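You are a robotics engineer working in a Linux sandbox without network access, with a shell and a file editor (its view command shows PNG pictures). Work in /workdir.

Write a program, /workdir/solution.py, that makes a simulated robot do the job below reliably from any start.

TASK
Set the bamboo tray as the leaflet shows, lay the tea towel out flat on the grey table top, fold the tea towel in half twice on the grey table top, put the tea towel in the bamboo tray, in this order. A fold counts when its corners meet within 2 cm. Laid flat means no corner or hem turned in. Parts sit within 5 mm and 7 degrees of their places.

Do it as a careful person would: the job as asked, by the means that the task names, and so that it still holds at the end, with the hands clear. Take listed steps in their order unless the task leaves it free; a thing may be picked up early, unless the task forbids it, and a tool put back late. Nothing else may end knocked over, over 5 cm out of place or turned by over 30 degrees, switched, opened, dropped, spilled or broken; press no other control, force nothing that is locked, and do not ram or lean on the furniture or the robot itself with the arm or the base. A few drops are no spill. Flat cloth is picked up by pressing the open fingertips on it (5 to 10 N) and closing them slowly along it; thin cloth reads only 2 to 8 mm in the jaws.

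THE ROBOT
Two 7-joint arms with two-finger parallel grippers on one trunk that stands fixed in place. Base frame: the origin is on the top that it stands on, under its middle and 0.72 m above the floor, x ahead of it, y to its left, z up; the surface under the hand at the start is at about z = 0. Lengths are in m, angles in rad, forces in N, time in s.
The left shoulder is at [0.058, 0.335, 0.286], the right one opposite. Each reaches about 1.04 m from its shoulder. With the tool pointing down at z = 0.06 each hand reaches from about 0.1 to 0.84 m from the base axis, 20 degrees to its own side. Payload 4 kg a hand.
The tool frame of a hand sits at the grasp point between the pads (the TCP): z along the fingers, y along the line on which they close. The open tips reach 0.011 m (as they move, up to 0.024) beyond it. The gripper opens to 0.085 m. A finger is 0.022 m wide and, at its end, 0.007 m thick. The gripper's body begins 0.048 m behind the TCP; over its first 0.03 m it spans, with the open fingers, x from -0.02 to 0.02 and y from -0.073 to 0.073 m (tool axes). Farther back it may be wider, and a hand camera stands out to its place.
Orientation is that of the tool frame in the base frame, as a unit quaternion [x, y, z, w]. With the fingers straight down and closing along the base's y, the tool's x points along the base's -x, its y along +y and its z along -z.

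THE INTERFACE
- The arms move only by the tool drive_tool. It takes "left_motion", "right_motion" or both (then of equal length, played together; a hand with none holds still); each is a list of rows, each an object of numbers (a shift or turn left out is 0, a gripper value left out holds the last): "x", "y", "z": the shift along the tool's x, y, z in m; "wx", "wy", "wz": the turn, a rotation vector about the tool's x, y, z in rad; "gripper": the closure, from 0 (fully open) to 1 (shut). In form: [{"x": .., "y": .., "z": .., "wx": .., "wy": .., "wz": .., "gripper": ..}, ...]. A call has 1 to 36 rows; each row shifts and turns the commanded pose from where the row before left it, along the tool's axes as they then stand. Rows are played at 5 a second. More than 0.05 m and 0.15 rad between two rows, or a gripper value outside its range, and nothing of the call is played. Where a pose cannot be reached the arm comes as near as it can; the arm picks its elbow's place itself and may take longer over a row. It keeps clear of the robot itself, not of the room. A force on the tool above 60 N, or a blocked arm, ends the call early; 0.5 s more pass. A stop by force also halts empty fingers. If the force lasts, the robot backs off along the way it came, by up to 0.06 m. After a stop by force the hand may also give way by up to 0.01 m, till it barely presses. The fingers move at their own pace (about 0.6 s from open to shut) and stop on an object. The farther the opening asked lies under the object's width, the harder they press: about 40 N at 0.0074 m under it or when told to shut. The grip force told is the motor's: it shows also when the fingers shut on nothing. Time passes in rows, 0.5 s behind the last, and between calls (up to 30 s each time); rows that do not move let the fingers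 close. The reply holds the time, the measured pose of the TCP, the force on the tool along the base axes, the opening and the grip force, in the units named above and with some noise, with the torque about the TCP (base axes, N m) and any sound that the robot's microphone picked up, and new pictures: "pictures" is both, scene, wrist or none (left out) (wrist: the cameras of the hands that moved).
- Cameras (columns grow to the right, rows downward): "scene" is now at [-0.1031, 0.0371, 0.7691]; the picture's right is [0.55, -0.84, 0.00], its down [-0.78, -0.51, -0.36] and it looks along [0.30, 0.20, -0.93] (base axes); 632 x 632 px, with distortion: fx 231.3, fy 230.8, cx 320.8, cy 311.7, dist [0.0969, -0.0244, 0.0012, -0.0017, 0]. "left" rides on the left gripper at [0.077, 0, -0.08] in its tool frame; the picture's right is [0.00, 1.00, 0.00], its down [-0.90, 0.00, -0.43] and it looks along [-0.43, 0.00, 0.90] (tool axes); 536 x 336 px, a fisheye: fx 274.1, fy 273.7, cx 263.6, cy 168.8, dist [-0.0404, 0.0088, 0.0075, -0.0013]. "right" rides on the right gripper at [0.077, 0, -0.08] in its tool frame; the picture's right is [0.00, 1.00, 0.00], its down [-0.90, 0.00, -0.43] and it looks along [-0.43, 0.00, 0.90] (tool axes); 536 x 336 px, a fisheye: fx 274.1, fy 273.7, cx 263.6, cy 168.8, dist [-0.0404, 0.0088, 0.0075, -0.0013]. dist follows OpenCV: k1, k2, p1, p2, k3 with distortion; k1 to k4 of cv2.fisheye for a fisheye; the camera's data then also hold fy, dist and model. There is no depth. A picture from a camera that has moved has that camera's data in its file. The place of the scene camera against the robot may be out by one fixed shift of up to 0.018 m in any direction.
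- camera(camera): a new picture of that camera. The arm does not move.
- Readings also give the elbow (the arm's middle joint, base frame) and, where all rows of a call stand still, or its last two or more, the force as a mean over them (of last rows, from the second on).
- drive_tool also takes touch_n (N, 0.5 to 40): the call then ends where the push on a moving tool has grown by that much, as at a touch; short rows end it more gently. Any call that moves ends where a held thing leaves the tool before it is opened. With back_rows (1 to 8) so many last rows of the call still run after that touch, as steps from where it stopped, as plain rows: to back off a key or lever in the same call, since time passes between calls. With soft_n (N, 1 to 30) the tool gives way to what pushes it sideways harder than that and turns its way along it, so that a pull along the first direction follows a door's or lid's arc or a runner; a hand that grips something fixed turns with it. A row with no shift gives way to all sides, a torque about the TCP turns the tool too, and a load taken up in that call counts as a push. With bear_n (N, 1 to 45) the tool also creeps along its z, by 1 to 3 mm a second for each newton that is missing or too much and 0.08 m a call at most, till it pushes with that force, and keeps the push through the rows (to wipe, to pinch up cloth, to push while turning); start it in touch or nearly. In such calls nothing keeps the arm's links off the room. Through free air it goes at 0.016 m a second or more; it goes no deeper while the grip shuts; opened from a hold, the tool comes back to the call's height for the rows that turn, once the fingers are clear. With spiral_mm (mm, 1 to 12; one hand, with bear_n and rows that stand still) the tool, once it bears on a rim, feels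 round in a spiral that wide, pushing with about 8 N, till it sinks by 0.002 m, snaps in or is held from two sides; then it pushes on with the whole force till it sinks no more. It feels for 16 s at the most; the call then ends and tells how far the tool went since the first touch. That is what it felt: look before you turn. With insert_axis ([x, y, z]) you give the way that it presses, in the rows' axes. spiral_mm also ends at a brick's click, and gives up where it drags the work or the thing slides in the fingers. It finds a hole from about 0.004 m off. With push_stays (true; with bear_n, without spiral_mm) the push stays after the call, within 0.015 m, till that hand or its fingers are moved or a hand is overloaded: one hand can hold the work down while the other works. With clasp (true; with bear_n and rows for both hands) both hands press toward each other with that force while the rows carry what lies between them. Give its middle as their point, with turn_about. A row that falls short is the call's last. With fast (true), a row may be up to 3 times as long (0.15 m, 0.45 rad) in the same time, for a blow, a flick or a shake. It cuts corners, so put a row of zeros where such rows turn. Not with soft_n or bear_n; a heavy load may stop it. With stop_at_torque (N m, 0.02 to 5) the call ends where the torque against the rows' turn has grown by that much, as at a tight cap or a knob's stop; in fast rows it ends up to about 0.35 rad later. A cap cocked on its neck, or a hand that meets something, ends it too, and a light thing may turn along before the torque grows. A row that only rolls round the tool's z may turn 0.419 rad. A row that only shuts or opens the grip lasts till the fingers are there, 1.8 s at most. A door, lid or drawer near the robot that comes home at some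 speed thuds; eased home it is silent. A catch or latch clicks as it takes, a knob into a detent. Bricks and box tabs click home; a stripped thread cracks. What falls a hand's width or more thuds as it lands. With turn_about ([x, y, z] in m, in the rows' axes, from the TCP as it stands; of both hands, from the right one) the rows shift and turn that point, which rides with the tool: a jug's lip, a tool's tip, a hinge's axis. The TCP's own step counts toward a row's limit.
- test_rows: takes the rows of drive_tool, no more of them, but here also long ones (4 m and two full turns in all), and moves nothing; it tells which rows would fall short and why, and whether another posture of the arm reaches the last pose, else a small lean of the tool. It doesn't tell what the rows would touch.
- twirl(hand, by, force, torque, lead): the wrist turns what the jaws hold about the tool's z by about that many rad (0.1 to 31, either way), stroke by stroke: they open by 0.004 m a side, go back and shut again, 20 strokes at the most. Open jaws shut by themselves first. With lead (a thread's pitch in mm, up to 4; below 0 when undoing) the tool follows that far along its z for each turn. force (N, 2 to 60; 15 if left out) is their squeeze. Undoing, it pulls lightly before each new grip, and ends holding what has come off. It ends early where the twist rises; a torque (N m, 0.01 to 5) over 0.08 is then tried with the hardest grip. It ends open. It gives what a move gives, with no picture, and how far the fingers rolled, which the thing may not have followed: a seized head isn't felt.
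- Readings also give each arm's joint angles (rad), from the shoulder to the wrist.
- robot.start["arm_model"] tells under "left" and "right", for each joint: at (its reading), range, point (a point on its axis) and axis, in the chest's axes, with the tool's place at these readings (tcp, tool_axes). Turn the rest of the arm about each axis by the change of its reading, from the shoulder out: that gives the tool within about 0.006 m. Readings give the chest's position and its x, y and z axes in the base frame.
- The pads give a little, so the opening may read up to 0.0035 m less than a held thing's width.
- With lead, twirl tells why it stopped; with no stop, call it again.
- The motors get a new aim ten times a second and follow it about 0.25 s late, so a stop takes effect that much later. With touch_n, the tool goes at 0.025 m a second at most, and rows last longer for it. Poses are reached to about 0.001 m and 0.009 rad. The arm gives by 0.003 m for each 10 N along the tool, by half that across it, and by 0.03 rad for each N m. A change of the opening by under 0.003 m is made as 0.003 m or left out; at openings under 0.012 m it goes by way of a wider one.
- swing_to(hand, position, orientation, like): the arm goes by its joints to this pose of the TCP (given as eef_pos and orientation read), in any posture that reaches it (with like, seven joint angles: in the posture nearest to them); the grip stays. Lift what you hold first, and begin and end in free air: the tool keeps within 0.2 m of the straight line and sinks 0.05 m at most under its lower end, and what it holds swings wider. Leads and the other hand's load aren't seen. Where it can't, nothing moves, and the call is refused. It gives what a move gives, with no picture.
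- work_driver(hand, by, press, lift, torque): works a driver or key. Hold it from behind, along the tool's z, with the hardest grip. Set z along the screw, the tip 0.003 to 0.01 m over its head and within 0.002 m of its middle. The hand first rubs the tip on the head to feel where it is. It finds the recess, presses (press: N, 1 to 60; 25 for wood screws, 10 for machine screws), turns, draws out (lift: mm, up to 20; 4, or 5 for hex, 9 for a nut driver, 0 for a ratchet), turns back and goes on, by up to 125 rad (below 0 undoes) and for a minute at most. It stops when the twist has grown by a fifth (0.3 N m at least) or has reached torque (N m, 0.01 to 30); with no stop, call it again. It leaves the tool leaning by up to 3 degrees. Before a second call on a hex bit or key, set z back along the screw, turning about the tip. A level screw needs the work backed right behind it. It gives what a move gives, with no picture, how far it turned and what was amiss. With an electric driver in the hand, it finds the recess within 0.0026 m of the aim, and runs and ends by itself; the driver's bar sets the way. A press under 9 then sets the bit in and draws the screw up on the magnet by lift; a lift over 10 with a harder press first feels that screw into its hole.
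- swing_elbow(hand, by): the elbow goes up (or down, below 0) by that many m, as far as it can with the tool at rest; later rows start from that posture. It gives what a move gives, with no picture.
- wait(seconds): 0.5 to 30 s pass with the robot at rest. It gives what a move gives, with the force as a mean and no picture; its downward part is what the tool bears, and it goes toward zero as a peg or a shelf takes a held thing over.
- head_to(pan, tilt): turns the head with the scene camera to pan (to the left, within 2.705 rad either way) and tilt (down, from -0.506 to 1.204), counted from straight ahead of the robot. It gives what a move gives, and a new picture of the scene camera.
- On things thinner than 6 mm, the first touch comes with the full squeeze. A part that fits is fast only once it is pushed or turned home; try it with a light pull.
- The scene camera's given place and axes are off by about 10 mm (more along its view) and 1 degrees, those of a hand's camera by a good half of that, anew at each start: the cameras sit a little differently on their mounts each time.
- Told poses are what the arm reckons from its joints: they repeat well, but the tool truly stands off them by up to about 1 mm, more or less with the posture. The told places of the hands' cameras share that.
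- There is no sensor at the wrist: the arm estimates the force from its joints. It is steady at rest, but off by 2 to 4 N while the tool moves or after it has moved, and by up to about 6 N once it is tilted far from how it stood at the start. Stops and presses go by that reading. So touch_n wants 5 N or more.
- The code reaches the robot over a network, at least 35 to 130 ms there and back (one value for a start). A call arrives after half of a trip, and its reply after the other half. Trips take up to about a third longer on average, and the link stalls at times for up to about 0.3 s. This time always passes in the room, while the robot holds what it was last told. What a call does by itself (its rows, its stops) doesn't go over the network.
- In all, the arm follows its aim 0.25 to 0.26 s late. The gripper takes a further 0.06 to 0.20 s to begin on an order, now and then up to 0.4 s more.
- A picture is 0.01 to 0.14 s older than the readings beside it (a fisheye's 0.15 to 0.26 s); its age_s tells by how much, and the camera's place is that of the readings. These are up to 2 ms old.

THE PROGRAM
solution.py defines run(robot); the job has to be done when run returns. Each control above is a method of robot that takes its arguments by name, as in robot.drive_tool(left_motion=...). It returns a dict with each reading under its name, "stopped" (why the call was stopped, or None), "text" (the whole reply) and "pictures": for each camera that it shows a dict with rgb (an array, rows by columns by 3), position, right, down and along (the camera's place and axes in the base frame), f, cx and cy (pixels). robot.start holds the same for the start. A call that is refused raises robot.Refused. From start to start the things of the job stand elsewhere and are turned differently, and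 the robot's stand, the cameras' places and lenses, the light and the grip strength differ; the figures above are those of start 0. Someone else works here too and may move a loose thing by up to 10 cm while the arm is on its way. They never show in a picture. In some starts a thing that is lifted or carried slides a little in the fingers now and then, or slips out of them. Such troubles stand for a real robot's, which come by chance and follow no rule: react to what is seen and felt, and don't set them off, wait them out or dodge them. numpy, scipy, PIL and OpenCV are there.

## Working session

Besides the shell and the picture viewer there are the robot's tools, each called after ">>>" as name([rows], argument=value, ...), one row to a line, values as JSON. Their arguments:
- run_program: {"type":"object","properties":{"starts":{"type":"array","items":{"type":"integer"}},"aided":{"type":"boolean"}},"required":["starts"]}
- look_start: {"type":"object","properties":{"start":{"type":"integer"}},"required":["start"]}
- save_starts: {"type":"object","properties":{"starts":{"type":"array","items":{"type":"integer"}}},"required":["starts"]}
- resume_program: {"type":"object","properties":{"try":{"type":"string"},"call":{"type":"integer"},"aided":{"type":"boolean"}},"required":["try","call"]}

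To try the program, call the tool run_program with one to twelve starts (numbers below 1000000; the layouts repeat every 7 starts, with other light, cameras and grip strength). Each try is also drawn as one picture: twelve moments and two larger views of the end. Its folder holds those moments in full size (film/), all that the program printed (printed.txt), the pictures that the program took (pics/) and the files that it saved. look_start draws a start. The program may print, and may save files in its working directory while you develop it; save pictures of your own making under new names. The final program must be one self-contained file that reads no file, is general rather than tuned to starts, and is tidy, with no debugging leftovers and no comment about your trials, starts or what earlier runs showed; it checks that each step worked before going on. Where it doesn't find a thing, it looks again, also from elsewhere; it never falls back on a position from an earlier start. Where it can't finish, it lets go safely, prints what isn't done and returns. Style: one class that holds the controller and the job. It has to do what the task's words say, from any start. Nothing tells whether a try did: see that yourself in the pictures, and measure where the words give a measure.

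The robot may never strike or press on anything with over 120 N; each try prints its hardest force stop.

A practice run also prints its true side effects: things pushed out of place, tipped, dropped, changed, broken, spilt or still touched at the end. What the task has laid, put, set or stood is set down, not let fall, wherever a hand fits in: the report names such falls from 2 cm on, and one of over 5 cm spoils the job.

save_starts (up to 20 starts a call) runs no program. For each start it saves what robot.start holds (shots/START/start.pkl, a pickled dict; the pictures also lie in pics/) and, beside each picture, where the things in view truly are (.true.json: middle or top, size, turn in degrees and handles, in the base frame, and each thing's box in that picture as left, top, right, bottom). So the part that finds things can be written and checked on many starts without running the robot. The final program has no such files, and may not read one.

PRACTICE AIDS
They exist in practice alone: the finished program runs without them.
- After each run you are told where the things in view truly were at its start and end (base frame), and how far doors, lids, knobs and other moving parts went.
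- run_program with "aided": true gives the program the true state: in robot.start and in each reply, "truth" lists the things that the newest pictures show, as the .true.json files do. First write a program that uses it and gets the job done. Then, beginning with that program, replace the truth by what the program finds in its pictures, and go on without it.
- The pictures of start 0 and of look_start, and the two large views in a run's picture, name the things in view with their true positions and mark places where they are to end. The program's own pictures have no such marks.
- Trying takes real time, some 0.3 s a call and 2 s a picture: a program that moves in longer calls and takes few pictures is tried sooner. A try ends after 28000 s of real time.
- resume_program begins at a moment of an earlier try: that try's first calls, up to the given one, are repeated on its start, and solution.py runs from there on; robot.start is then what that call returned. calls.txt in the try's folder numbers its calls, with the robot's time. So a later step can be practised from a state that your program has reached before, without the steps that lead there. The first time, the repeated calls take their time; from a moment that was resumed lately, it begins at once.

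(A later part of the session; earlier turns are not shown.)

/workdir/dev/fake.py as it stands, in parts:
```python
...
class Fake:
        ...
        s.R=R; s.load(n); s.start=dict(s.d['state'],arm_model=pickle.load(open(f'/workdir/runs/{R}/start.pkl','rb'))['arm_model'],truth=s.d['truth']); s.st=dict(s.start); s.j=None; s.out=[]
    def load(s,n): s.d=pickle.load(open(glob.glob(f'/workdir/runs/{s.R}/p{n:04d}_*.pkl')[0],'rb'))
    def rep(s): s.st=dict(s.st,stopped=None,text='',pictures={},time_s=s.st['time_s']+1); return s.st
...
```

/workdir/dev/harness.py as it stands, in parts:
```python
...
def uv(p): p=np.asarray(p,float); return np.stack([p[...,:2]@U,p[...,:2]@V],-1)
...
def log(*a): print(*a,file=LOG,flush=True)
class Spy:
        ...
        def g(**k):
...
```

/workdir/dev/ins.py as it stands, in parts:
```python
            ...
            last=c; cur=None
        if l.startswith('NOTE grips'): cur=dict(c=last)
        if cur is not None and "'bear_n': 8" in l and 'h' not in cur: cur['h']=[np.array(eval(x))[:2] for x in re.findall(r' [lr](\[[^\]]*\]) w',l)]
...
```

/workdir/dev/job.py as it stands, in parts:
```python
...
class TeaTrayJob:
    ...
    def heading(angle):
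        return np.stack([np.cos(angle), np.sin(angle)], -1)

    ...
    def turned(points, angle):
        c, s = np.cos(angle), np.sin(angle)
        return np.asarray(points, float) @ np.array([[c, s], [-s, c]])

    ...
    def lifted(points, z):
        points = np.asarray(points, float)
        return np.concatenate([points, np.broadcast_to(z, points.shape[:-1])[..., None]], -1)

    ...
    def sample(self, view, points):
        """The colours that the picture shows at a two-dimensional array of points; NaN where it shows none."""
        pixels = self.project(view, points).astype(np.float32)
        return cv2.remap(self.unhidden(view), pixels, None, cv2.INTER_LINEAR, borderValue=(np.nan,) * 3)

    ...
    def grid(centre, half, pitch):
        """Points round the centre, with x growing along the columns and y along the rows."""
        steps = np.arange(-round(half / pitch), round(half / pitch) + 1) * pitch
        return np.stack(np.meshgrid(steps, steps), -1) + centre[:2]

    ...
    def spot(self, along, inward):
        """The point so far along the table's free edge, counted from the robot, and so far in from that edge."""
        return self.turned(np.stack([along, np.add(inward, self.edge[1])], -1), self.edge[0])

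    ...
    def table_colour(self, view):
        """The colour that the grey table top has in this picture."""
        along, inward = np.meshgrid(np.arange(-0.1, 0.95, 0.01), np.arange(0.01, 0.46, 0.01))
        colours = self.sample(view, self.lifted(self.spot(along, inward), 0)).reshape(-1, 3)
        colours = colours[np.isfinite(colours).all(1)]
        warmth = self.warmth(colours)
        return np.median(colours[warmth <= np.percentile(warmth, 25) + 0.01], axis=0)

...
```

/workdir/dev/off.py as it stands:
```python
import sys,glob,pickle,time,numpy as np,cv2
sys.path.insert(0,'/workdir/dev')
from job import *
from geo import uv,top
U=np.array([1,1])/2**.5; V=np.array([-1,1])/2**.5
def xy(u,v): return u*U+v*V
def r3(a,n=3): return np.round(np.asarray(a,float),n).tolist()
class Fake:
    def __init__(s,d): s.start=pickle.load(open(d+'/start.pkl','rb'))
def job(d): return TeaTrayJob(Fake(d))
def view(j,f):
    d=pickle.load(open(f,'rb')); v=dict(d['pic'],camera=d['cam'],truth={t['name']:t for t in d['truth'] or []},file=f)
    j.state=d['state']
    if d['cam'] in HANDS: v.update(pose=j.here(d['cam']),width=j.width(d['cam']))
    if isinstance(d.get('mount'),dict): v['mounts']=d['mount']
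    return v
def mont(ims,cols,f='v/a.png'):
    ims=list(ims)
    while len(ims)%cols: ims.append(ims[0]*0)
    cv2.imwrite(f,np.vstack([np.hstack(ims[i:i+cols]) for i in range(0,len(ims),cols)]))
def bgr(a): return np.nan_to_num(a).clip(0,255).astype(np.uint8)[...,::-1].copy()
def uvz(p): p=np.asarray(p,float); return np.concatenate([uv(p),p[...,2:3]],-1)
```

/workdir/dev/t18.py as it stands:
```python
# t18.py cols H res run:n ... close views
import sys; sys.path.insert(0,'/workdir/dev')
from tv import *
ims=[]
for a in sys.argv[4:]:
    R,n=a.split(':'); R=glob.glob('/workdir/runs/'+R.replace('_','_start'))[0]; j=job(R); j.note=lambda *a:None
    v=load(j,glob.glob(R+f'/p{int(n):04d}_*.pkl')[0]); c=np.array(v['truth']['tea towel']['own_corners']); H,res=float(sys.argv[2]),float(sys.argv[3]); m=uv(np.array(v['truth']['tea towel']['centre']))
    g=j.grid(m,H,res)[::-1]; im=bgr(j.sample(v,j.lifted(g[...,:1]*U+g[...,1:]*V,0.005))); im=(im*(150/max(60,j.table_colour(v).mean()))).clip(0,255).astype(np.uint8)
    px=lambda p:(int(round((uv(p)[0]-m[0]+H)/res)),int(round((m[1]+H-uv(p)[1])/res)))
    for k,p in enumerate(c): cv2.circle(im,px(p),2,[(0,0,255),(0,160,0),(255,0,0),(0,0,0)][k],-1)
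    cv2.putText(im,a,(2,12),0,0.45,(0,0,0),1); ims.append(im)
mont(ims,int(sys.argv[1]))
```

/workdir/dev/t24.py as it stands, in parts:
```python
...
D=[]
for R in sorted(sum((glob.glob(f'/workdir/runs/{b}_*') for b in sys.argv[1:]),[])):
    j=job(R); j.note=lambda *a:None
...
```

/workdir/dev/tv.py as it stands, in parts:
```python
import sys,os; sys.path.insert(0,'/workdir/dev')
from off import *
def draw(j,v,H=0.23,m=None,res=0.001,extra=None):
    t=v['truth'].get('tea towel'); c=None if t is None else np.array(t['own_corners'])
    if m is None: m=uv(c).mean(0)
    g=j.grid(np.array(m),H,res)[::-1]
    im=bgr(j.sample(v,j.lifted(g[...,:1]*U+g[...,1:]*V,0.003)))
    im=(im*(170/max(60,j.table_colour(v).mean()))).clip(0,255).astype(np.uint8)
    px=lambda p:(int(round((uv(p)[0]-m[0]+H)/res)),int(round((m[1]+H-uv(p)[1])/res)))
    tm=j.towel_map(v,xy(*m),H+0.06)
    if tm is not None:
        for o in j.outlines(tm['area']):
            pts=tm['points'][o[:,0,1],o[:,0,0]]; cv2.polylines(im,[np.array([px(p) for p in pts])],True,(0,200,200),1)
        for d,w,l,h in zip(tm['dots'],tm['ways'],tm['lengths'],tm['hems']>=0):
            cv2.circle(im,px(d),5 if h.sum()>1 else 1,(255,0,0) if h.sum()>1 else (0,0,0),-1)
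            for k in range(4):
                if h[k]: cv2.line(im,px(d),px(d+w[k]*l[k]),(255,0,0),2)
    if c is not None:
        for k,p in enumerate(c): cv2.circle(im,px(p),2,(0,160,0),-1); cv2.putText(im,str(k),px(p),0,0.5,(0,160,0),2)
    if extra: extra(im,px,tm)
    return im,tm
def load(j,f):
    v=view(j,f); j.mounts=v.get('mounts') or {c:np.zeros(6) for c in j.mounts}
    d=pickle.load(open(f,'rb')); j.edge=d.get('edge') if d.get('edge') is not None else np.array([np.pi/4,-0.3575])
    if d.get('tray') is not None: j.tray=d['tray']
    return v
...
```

View /workdir/v/a.png

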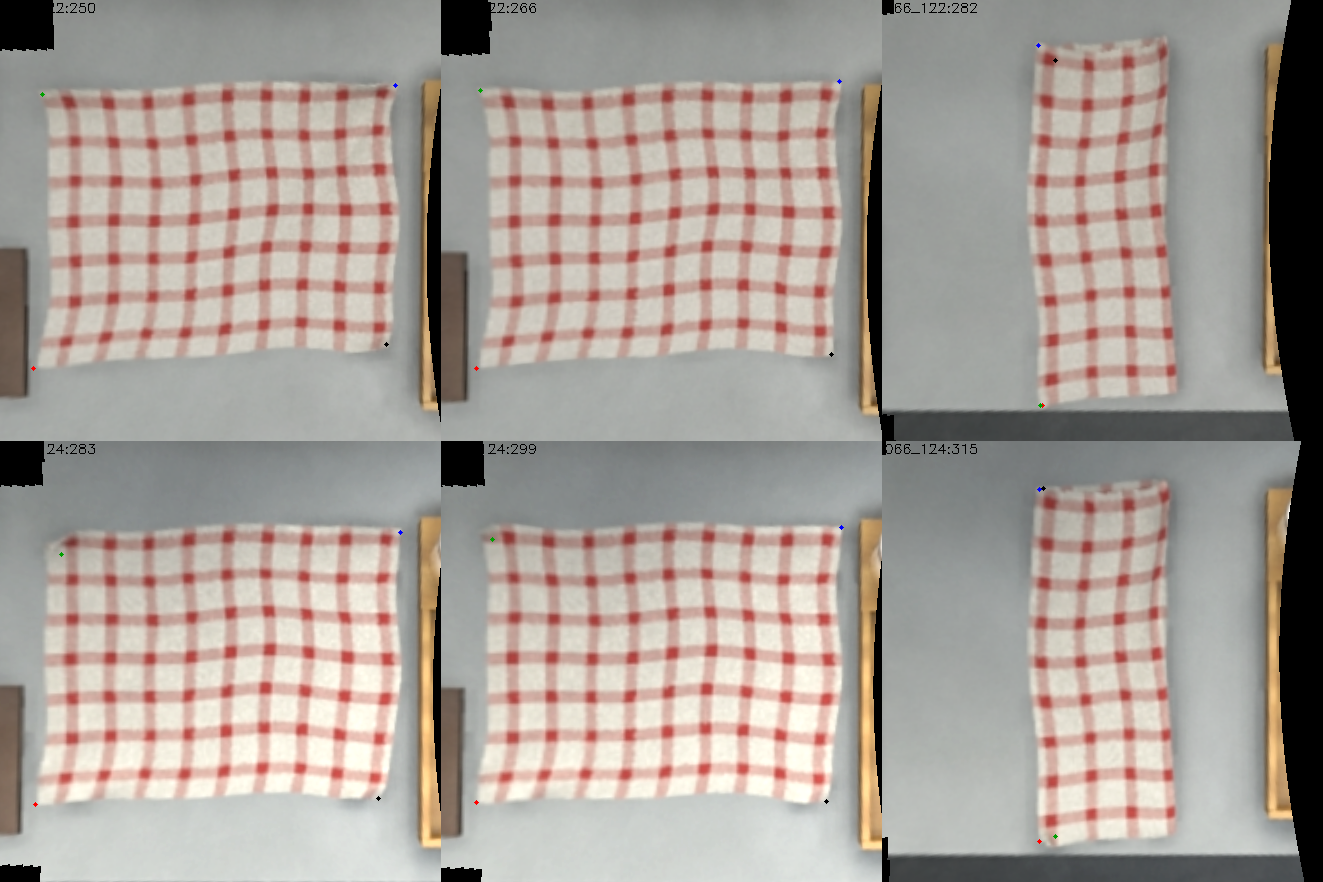

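```bash
cd /workdir; A=""; for s in 123 124 125 128 131 126; do A="$A $(grep -E 'NOTE X (shut|open)' runs/066_start$s/log.txt | head -3 | awk -v s=$s '{printf "066_%s:%s ",s,$4}')"; done; echo $A; python3 dev/t18.py 6 0.24 0.0018 $A
```

```text
066_123:216 066_123:232 066_123:249 066_124:216 066_124:232 066_124:249 066_125:216 066_125:232 066_125:249 066_128:230 066_128:246 066_128:262 066_131:234 066_131:250 066_131:265 066_126:217 066_126:233 066_126:250
```

View /workdir/v/a.png

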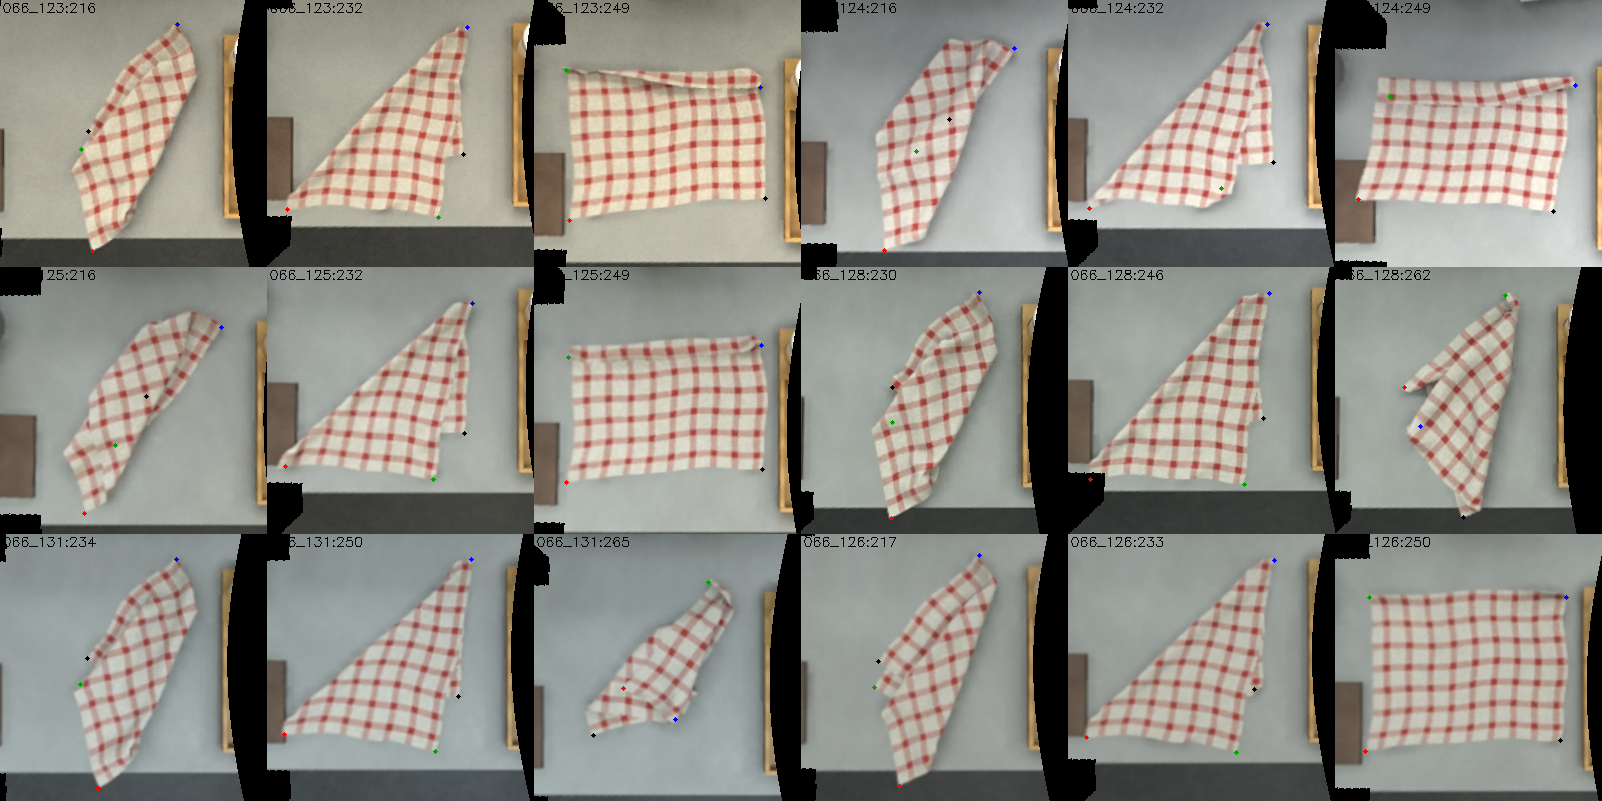

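```bash
cd /workdir; awk '$1>=247 && $1<=262' runs/066_start128/log.txt | cut -c1-330; echo; awk '$1>=251 && $1<=265' runs/066_start131/log.txt | cut -c1-330; echo; awk '$1>=234 && $1<=250' runs/066_start126/log.txt | cut -c1-330
```

```text
247 drive_tool t426/889  l[0.4163, -0.0297, 0.038] w0.0377 F[0.2, 0.7, 2.3] q[0.1, 0.5, -0.1, 2.4, 0.3, 0.2, 0.4] r[0.3685, -0.3271, 0.0381] w0.0385 F[-0.8, -1.4, 0.4] q[0.3, 1.0, -0.8, 1.4, 0.8, 1.1, 1.0] 
248 drive_tool t427/893 {'touch_n': 5} l[0.4174, -0.0315, 0.0265] w0.0377 F[0.3, -0.2, 2.1] q[0.1, 0.5, -0.1, 2.4, 0.3, 0.2, 0.4] r[0.3702, -0.3267, 0.0262] w0.0385 F[-1.0, -0.2, 1.2] q[0.3, 1.1, -0.8, 1.4, 0.8, 1.0, 0.9] 
249 drive_tool t435/926 {'bear_n': 8} l[0.4173, -0.0318, 0.0258] w0.003 F[-0.8, 0.8, 6.4] q[0.1, 0.5, -0.1, 2.4, 0.3, 0.2, 0.4] r[0.3712, -0.3259, 0.0254] w0.003 F[-2.1, -2.5, 9.4] q[0.3, 1.1, -0.8, 1.4, 0.8, 1.0, 1.0] 
250 drive_tool t436/930  l[0.4169, -0.0318, 0.0313] w0.0022 F[0.2, 0.4, 0.1] q[0.1, 0.5, -0.1, 2.4, 0.3, 0.2, 0.4] r[0.37, -0.3259, 0.0275] w0.003 F[-0.1, -0.4, -1.0] q[0.3, 1.1, -0.8, 1.4, 0.8, 1.0, 1.0] 
251 drive_tool t439/943  l[0.3857, -0.0601, 0.3899] w0.0022 F[1.5, 0.0, 1.2] q[-0.1, -0.1, -0.4, 1.7, -0.0, 1.6, 1.3] r[0.1787, -0.2671, 0.3901] w0.003 F[-0.7, 0.3, -0.3] q[0.1, 0.2, -1.0, 1.4, 0.2, 1.6, 0.6] 
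252 drive_tool t442/957 {'touch_n': 5} l[0.3983, -0.0484, 0.3899] w0.0 F[1.6, -0.5, 1.7] q[-0.1, -0.1, -0.4, 1.7, -0.0, 1.6, 1.3] r[0.1662, -0.2804, 0.3894] w0.003 F[1.1, -1.1, 0.2] q[-0.0, 0.2, -1.0, 1.5, 0.2, 1.6, 0.6] stopped in row 14 (left hand): the held thing left the tool; the commanded pose is now the measured one
253 drive_tool t443/964  l[0.3983, -0.0483, 0.3899] w0.04 F[1.7, -0.5, 1.6] q[-0.1, -0.1, -0.4, 1.7, -0.0, 1.6, 1.3] 
254 drive_tool t445/968  l[0.3982, -0.0486, 0.44] w0.04 F[1.6, 0.5, 0.6] q[-0.1, -0.1, -0.4, 1.5, -0.0, 1.7, 1.3] 
255 drive_tool t450/988  l[0.68, -0.0218, 0.3302] w0.0847 F[0.6, -0.1, 1.7] q[-0.3, 0.4, 0.0, 1.3, -0.0, 1.4, -0.5] 
256 drive_tool t457/1019  r[0.42, -0.0013, 0.0347] w0.003 F[0.4, -2.5, 0.5] q[1.0, 1.2, -0.5, 0.8, 0.5, 1.2, -1.3] 
257 drive_tool t458/1024  r[0.4193, -0.0017, 0.0356] w0.0296 F[0.2, -1.7, 0.6] q[1.0, 1.2, -0.5, 0.8, 0.5, 1.2, -1.3] 
258 drive_tool t459/1027  r[0.4196, -0.0017, 0.0851] w0.0296 F[-0.2, -0.1, -1.1] q[1.0, 1.1, -0.5, 0.8, 0.5, 1.3, -1.3] 
259 drive_tool t460/1029  r[0.4195, -0.0013, 0.1496] w0.0296 F[-0.5, -0.2, 0.2] q[1.1, 1.1, -0.5, 0.7, 0.5, 1.5, -1.2] 
260 drive_tool t463/1033  r[0.3549, -0.1631, 0.385] w0.0851 F[-0.3, -1.2, -0.2] q[0.8, 0.7, -0.7, 0.7, 0.5, 1.8, -0.4] 
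261 wait t464/1034 {'seconds': 0.5} 
262 camera right towel [[0.227, -0.144, 0.004], [0.41, 0.023, 0.012], [0.257, -0.213, 0.001], [0.334, -0.377, 0.006]] 0.48 0.032

251 drive_tool t422/795  l[0.4349, -0.0059, 0.0386] w0.0385 F[1.5, -1.9, 1.9] q[0.0, 0.5, -0.1, 2.5, 0.3, 0.2, 0.6] r[0.3697, -0.3036, 0.0386] w0.0381 F[-1.2, 0.4, 0.8] q[0.4, 1.0, -0.7, 1.4, 0.7, 1.0, 0.9] 
252 drive_tool t424/802 {'touch_n': 5} l[0.4337, -0.0062, 0.0259] w0.0385 F[0.7, -1.5, 0.5] q[0.0, 0.5, -0.1, 2.5, 0.3, 0.1, 0.6] r[0.37, -0.3032, 0.0258] w0.0381 F[-1.8, 0.6, 0.3] q[0.4, 1.0, -0.8, 1.4, 0.8, 1.0, 0.9] 
253 drive_tool t431/832 {'bear_n': 8} l[0.4335, -0.0057, 0.0258] w0.0018 F[-1.0, -1.4, 7.0] q[0.0, 0.5, -0.1, 2.5, 0.3, 0.1, 0.6] r[0.3709, -0.3031, 0.0256] w0.0024 F[-1.4, -1.2, 8.2] q[0.4, 1.0, -0.7, 1.4, 0.8, 1.0, 0.9] 
254 drive_tool t432/836  l[0.434, -0.0055, 0.0302] w0.0018 F[-0.1, -0.6, -3.6] q[0.0, 0.5, -0.1, 2.5, 0.3, 0.2, 0.6] r[0.3693, -0.3038, 0.0288] w0.0024 F[-1.3, 0.3, -1.0] q[0.4, 1.0, -0.8, 1.4, 0.8, 1.0, 0.9] 
255 drive_tool t435/851  l[0.3871, -0.0583, 0.3909] w0.001 F[0.6, -0.5, 0.8] q[-0.1, -0.1, -0.4, 1.7, -0.0, 1.6, 1.3] r[0.1766, -0.2681, 0.3906] w0.0024 F[-0.4, 1.3, -2.0] q[0.1, 0.2, -0.9, 1.4, 0.2, 1.6, 0.6] 
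256 drive_tool t437/857  l[0.3872, -0.0585, 0.3904] w0.0395 F[0.4, -0.5, 1.1] q[-0.1, -0.1, -0.4, 1.7, -0.0, 1.6, 1.3] 
257 drive_tool t438/861  l[0.3869, -0.0582, 0.4408] w0.0395 F[0.3, -1.7, -1.3] q[-0.1, -0.1, -0.4, 1.5, -0.0, 1.7, 1.3] 
258 drive_tool t443/877  l[0.6807, -0.0228, 0.3294] w0.0847 F[0.1, -1.0, 0.4] q[-0.3, 0.4, -0.0, 1.3, 0.0, 1.4, -0.5] 
259 drive_tool t450/902  r[0.4221, -0.0006, 0.0377] w0.0024 F[-1.4, -1.0, 0.3] q[1.0, 1.2, -0.5, 0.8, 0.5, 1.2, -1.3] 
260 drive_tool t451/905  r[0.4211, -0.0005, 0.037] w0.0304 F[-0.4, 0.1, 0.2] q[1.0, 1.2, -0.5, 0.8, 0.5, 1.2, -1.3] 
261 drive_tool t453/910  r[0.4207, -0.0009, 0.0873] w0.0304 F[-0.4, -0.1, -2.0] q[1.0, 1.1, -0.5, 0.8, 0.5, 1.3, -1.3] 
262 drive_tool t454/911  r[0.4216, -0.001, 0.1505] w0.0304 F[-0.7, -0.3, -1.6] q[1.1, 1.1, -0.5, 0.7, 0.5, 1.5, -1.2] 
263 drive_tool t457/914  r[0.3574, -0.1602, 0.3839] w0.0847 F[-1.1, 0.5, 0.4] q[0.8, 0.7, -0.7, 0.7, 0.5, 1.9, -0.4] 
264 wait t458/915 {'seconds': 0.5} 
265 camera right towel [[0.252, -0.168, 0.01], [0.406, 0.024, 0.016], [0.346, -0.223, 0.001], [0.198, -0.252, 0.007]] 0.35 0.035

234 drive_tool t430/842  l[0.4287, -0.009, 0.0388] w0.0384 F[0.1, 0.0, 0.5] q[0.0, 0.5, -0.2, 2.5, 0.4, 0.2, 0.5] r[0.3697, -0.3164, 0.0395] w0.0384 F[0.1, 1.0, -0.8] q[0.3, 1.0, -0.8, 1.4, 0.8, 1.0, 0.9] 
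235 drive_tool t432/848 {'touch_n': 5} l[0.4305, -0.0098, 0.0263] w0.0384 F[0.3, -0.2, 0.6] q[0.1, 0.5, -0.1, 2.5, 0.4, 0.1, 0.5] r[0.3682, -0.3164, 0.0253] w0.0384 F[0.7, -0.4, -1.2] q[0.3, 1.1, -0.8, 1.4, 0.8, 1.0, 0.9] 
236 drive_tool t435/860 {'bear_n': 8} l[0.4304, -0.01, 0.026] w0.0027 F[-1.6, 0.1, 7.5] q[0.1, 0.5, -0.1, 2.5, 0.4, 0.1, 0.5] r[0.3693, -0.3159, 0.0252] w0.0023 F[-1.2, 0.0, 8.8] q[0.3, 1.1, -0.8, 1.4, 0.8, 1.0, 0.9] 
237 drive_tool t436/863  l[0.4304, -0.0098, 0.0315] w0.0027 F[-1.6, 0.0, -1.4] q[0.0, 0.5, -0.1, 2.5, 0.4, 0.1, 0.5] r[0.3686, -0.3161, 0.0287] w0.0027 F[-0.6, 0.0, 0.2] q[0.3, 1.1, -0.8, 1.4, 0.8, 1.0, 0.9] 
238 drive_tool t438/875  l[0.3922, -0.0552, 0.3892] w0.0027 F[0.4, 0.5, -2.8] q[-0.2, -0.1, -0.5, 1.7, -0.0, 1.6, 1.3] r[0.1728, -0.2711, 0.3889] w0.0027 F[0.2, -0.4, -1.8] q[0.0, 0.2, -1.0, 1.4, 0.2, 1.6, 0.6] 
239 drive_tool t441/884 {'touch_n': 5} l[0.3985, -0.0487, 0.3892] w0.0027 F[0.5, -3.4, -1.4] q[-0.2, -0.1, -0.4, 1.7, -0.0, 1.6, 1.3] r[0.1667, -0.2789, 0.3884] w0.0023 F[-1.0, 1.5, -0.9] q[-0.0, 0.2, -1.0, 1.5, 0.2, 1.6, 0.6] stopped in row 10 (left hand): the force on the tool changed by as much as was asked; the commanded pos
240 drive_tool t449/914  l[0.4644, -0.135, 0.1077] w0.0023 F[0.8, 0.2, 0.8] q[-0.2, 0.5, -0.6, 2.0, 0.4, 0.7, 1.7] r[0.1441, -0.1352, 0.1077] w0.0023 F[0.0, 0.2, -1.4] q[0.7, 0.5, -0.6, 2.1, 0.5, 0.7, -0.9] 
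241 drive_tool t451/920  l[0.4653, -0.0413, 0.0357] w0.0023 F[1.7, 0.1, 0.4] q[-0.2, 0.6, -0.4, 2.3, 0.7, 0.3, 1.6] r[0.144, -0.0419, 0.0351] w0.0023 F[0.2, -0.7, 0.0] q[1.1, 0.7, -0.5, 2.0, 0.6, 0.6, -1.2] 
242 drive_tool t452/925  l[0.4649, -0.0413, 0.0356] w0.0304 F[2.3, 0.1, -0.6] q[-0.2, 0.6, -0.4, 2.3, 0.7, 0.3, 1.6] r[0.1441, -0.0421, 0.0354] w0.0296 F[0.6, -1.5, -1.0] q[1.1, 0.7, -0.5, 2.0, 0.6, 0.6, -1.2] 
243 drive_tool t454/929  l[0.4651, -0.01, 0.0349] w0.0304 F[1.6, -1.1, -1.0] q[-0.3, 0.6, -0.4, 2.4, 0.7, 0.3, 1.6] r[0.1443, -0.011, 0.0348] w0.0296 F[0.9, 0.7, -1.2] q[1.1, 0.7, -0.5, 1.9, 0.6, 0.6, -1.2] 
244 drive_tool t456/933 {'bear_n': 8} l[0.4651, -0.01, 0.0243] w0.0312 F[-0.3, -1.2, 8.7] q[-0.2, 0.6, -0.3, 2.4, 0.7, 0.2, 1.6] r[0.1452, -0.0099, 0.0248] w0.0304 F[1.7, -2.9, 9.0] q[1.1, 0.8, -0.5, 1.9, 0.6, 0.6, -1.2] 
245 drive_tool t458/936  l[0.4645, -0.0095, 0.0822] w0.0304 F[-0.3, 0.2, -1.3] q[-0.4, 0.4, -0.6, 2.3, 0.5, 0.5, 1.8] r[0.1434, -0.0103, 0.0814] w0.0296 F[0.4, -0.3, -1.3] q[1.1, 0.7, -0.6, 1.9, 0.5, 0.7, -1.1] 
246 drive_tool t464/944  l[0.6808, -0.0219, 0.3305] w0.0847 F[-0.5, -0.7, -0.5] q[-0.4, 0.4, -0.2, 1.3, 0.1, 1.4, -0.5] 
247 drive_tool t465/946  r[0.1428, -0.011, 0.1501] w0.0296 F[0.4, -1.2, -1.8] q[1.0, 0.5, -0.6, 1.8, 0.4, 0.9, -1.0] 
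248 drive_tool t467/949  r[0.3557, -0.1623, 0.384] w0.0847 F[-0.7, -0.5, -0.6] q[0.8, 0.7, -0.6, 0.7, 0.4, 1.8, -0.4] 
249 wait t468/951 {'seconds': 0.5} 
250 camera right towel [[0.115, -0.286, 0.001], [0.121, -0.009, 0.013], [0.476, -0.009, 0.019], [0.465, -0.267, 0.001]] 0.99 0.019
```

```bash
cd /workdir; cat > dev/t25.py <<'EOF'
# second lay-out: grips on the triangle and the outcome
import sys,re; sys.path.insert(0,'/workdir/dev')
from tv import *
cells=[]
for R in sorted(sum((glob.glob(f'/workdir/runs/{b}_*') for b in sys.argv[2:]),[])):
    L=open(R+'/log.txt').read().split('\n'); seen=[]; prev=None
    ev=[l for l in L if re.match(r'NOTE (X (shut|open)|grips|span|draw)',l)]
    for i in range(len(ev)-4):
        if ev[i].startswith('NOTE span 0.4') and ev[i+1].startswith('NOTE X') and ev[i+2].startswith('NOTE grips'):
            n=int(ev[i+1].split()[3]); g=[float(x) for x in re.findall(r'-?\d+\.\d+',ev[i+2])]
            nx=[e for e in ev[i+3:i+6] if e.startswith('NOTE X')]
            if not nx or g[4]>0.345: break
            out=nx[0].split(); 
            j=job(R); j.note=lambda *a:None
            v=load(j,glob.glob(R+f'/p{n:04d}_*.pkl')[0]); c=np.array(v['truth']['tea towel']['own_corners'])
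            mid=j.spot(g[1],g[2]); d=j.heading(j.edge[0]+np.radians(g[3])); P=[mid+d*g[4]/2,mid-d*g[4]/2]
            w=[l for l in L if re.match(r'%d drive'%(n+4),l)]; w=re.findall(r' w(0\.\d+)',w[0]) if w else []
            ims=[]
            for p in P:
                H,res=0.06,0.0008; m=uv(p); G=j.grid(m,H,res)[::-1]; im=bgr(j.sample(v,j.lifted(G[...,:1]*U+G[...,1:]*V,0.005))); im=(im*(150/max(60,j.table_colour(v).mean()))).clip(0,255).astype(np.uint8)
                px=lambda p:(int(round((uv(p)[0]-m[0]+H)/res)),int(round((m[1]+H-uv(p)[1])/res)))
                for k,q in enumerate(c): cv2.circle(im,px(q),3,[(0,0,255),(0,160,0),(255,0,0),(0,0,0)][k],-1)
                nn=j.turned(d,np.pi/2)
                for s in(-1,1): cv2.line(im,px(p+s*0.019*nn+0.011*d),px(p+s*0.019*nn-0.011*d),(255,255,0),2)
                ims.append(im)
            im=np.vstack(ims); ok=out[2]=='open'
            cv2.putText(im,R.split('start')[1]+' '+('OK' if ok else out[4]),(2,12),0,0.45,(0,120,0) if ok else (0,0,255),2)
            cv2.putText(im,' '.join(x[3:] for x in w),(2,160),0,0.45,(0,0,0),1)
            cells.append((ok,im)); print(R[-8:],g,w,' '.join(out[2:9]))
            break
mont([c[1] for c in sorted(cells,key=lambda c:c[0])],int(sys.argv[1]))
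EOF
python3 dev/t25.py 11 058 062 066
```

```text
start101 [0.4541, 0.3811, 0.211, 71.7804, 0.3048] ['0.0024', '0.0028'] open 249 0:-2/5/z6 1*6/-4/z16 2*6/1/z15 3:4/1/z4 seen
start102 [0.4536, 0.401, 0.1989, 79.8014, 0.3088] ['0.0016', '0.0027'] shut 248 0.4
start103 [0.3834, 0.4275, 0.2201, 94.7557, 0.2389] ['0.0017', '0.0024'] open 249 0:-3/-4/z6 1:-1/-1/z1 2*2/3/z1 3*5/-3/z13 seen
start105 [0.4167, 0.3935, 0.224, 75.3504, 0.2932] ['0.0036', '0.0023'] open 249 0:3/2/z1 1*8/9/z1 2*-2/1/z1 3:1/-2/z2 seen
start106 [0.4266, 0.3942, 0.2129, 76.9707, 0.3009] ['0.004', '0.0027'] open 250 0:-4/2/z1 1*3/-3/z12 2*6/7/z14 3:2/1/z4 seen
start107 [0.3901, 0.408, 0.2157, 87.3403, 0.24] ['0.0024', '0.0024'] open 249 0:-2/-2/z1 1:1/0/z1 2*3/4/z7 3*5/-4/z13 seen
start108 [0.4635, 0.3773, 0.1988, 73.607, 0.3135] ['0.0026', '0.0023'] open 249 0:-2/5/z2 1*7/-2/z15 2*4/4/z13 3:2/2/z1 seen
start109 [0.4546, 0.3802, 0.2064, 74.9759, 0.3102] ['0.0116', '0.0026'] open 249 0:1/-1/z1 1*8/-1/z13 2*5/5/z12 3:3/-2/z3 seen
_start98 [0.4649, 0.3804, 0.1972, 73.645, 0.3153] ['0.0041', '0.0027'] open 269 0:-3/4/z1 1*7/-3/z14 2*6/5/z15 3:2/1/z2 seen
_start99 [0.4523, 0.3885, 0.2097, 81.3762, 0.3134] ['0.004', '0.0023'] open 251 0:-4/6/z2 1*1/-1/z8 2*9/4/z18 3:2/-1/z2 seen
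start110 [0.4248, 0.3616, 0.2007, 75.5316, 0.2774] ['0.0023', '0.0027'] open 268 0:1/-2/z2 1*5/-2/z14 2*2/1/z6 3:4/2/z3 seen
start111 [0.2568, 0.2491, 0.056, -2.6379, 0.2421] ['0.0026', '0.0026'] shut 249 0.84
start112 [0.4554, 0.3887, 0.1926, 75.9182, 0.3028] ['0.0007', '0.0024'] shut 284 0.59
start113 [0.4388, 0.3747, 0.1945, 88.809, 0.3079] ['0.0023', '0.0027'] open 249 0:-4/6/z1 1*4/-1/z14 2*10/5/z18 3:4/2/z4 seen
start114 [0.4617, 0.391, 0.1925, 76.7755, 0.3162] ['0.0036', '0.0023'] open 250 0:-4/3/z1 1*7/-4/z15 2*15/9/z17 3:5/2/z2 seen
start115 [0.4642, 0.3984, 0.2006, 78.9073, 0.3212] ['0.0', '0.0024'] shut 243 0.61
start116 [0.4598, 0.3936, 0.2055, 80.8298, 0.3195] ['0.0027', '0.0027'] open 251 0:-1/-1/z1 1*6/-2/z13 2*3/3/z13 3:3/1/z2 seen
start117 [0.4618, 0.3925, 0.2159, 82.5174, 0.3199] ['0.0024', '0.0028'] open 250 0:-1/-2/z3 1*9/-2/z14 2*11/15/z21 3:2/1/z2 seen
start118 [0.4521, 0.3953, 0.1837, 79.3831, 0.3087] ['0.0028', '0.0024'] open 249 0:-2/1/z1 1*9/-3/z15 2*8/9/z18 3:2/0/z3 seen
start119 [0.4424, 0.3799, 0.2061, 79.3535, 0.3116] ['0.0023', '0.0023'] open 249 0:-2/-0/z1 1*7/-3/z15 2*6/4/z12 3:2/2/z3 seen
start120 [0.4532, 0.3889, 0.1937, 82.9935, 0.3127] ['0.0024', '0.0024'] shut 289 0.9
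start121 [0.3716, 0.3779, 0.2185, 68.3548, 0.2945] ['0.0023', '0.0027'] shut 289 0.93
start122 [0.453, 0.4003, 0.2033, 80.2692, 0.314] ['0.0029', '0.0029'] open 250 0:-3/3/z1 1*4/-4/z14 2*5/4/z14 3:10/-2/z14 seen
start123 [0.4563, 0.3841, 0.196, 81.2744, 0.3098] ['0.0019', '0.0024'] shut 249 0.89
start124 [0.3346, 0.3674, 0.2099, 73.0032, 0.3255] ['0.0028', '0.0028'] shut 249 0.82
start125 [0.4304, 0.3751, 0.1925, 79.2013, 0.2939] ['0.003', '0.0019'] shut 249 0.87
start126 [0.4519, 0.3991, 0.1986, 78.6795, 0.3131] ['0.0027', '0.0027'] open 250 0:-3/2/z1 1*5/-4/z13 2*11/11/z19 3:5/2/z1 seen
start127 [0.4555, 0.4021, 0.1916, 77.1239, 0.3096] ['0.0023', '0.0023'] open 250 0:-3/4/z2 1*6/-4/z16 2*6/2/z13 3:3/1/z3 seen
start128 [0.4501, 0.3934, 0.1836, 81.0645, 0.2991] ['0.0022', '0.003'] shut 262 0.48
start129 [0.4484, 0.393, 0.2077, 79.3498, 0.3057] ['0.0033', '0.0024'] open 307 0:-1/5/z2 1*7/-4/z15 2*13/21/z15 3:5/1/z2 seen
start131 [0.4365, 0.4024, 0.2072, 77.8273, 0.304] ['0.0018', '0.0024'] shut 265 0.35
start132 [0.4337, 0.3979, 0.2326, 80.3561, 0.3023] ['0.0032', '0.0024'] open 317 0:-2/3/z1 1*6/7/z1 2*2/3/z9 3:2/-0/z2 seen
start133 [0.4455, 0.3867, 0.208, 75.8634, 0.3131] ['0.0032', '0.0024'] open 249 0:-2/3/z1 1*9/-6/z16 2*1/11/z6 3:1/0/z1 seen
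```

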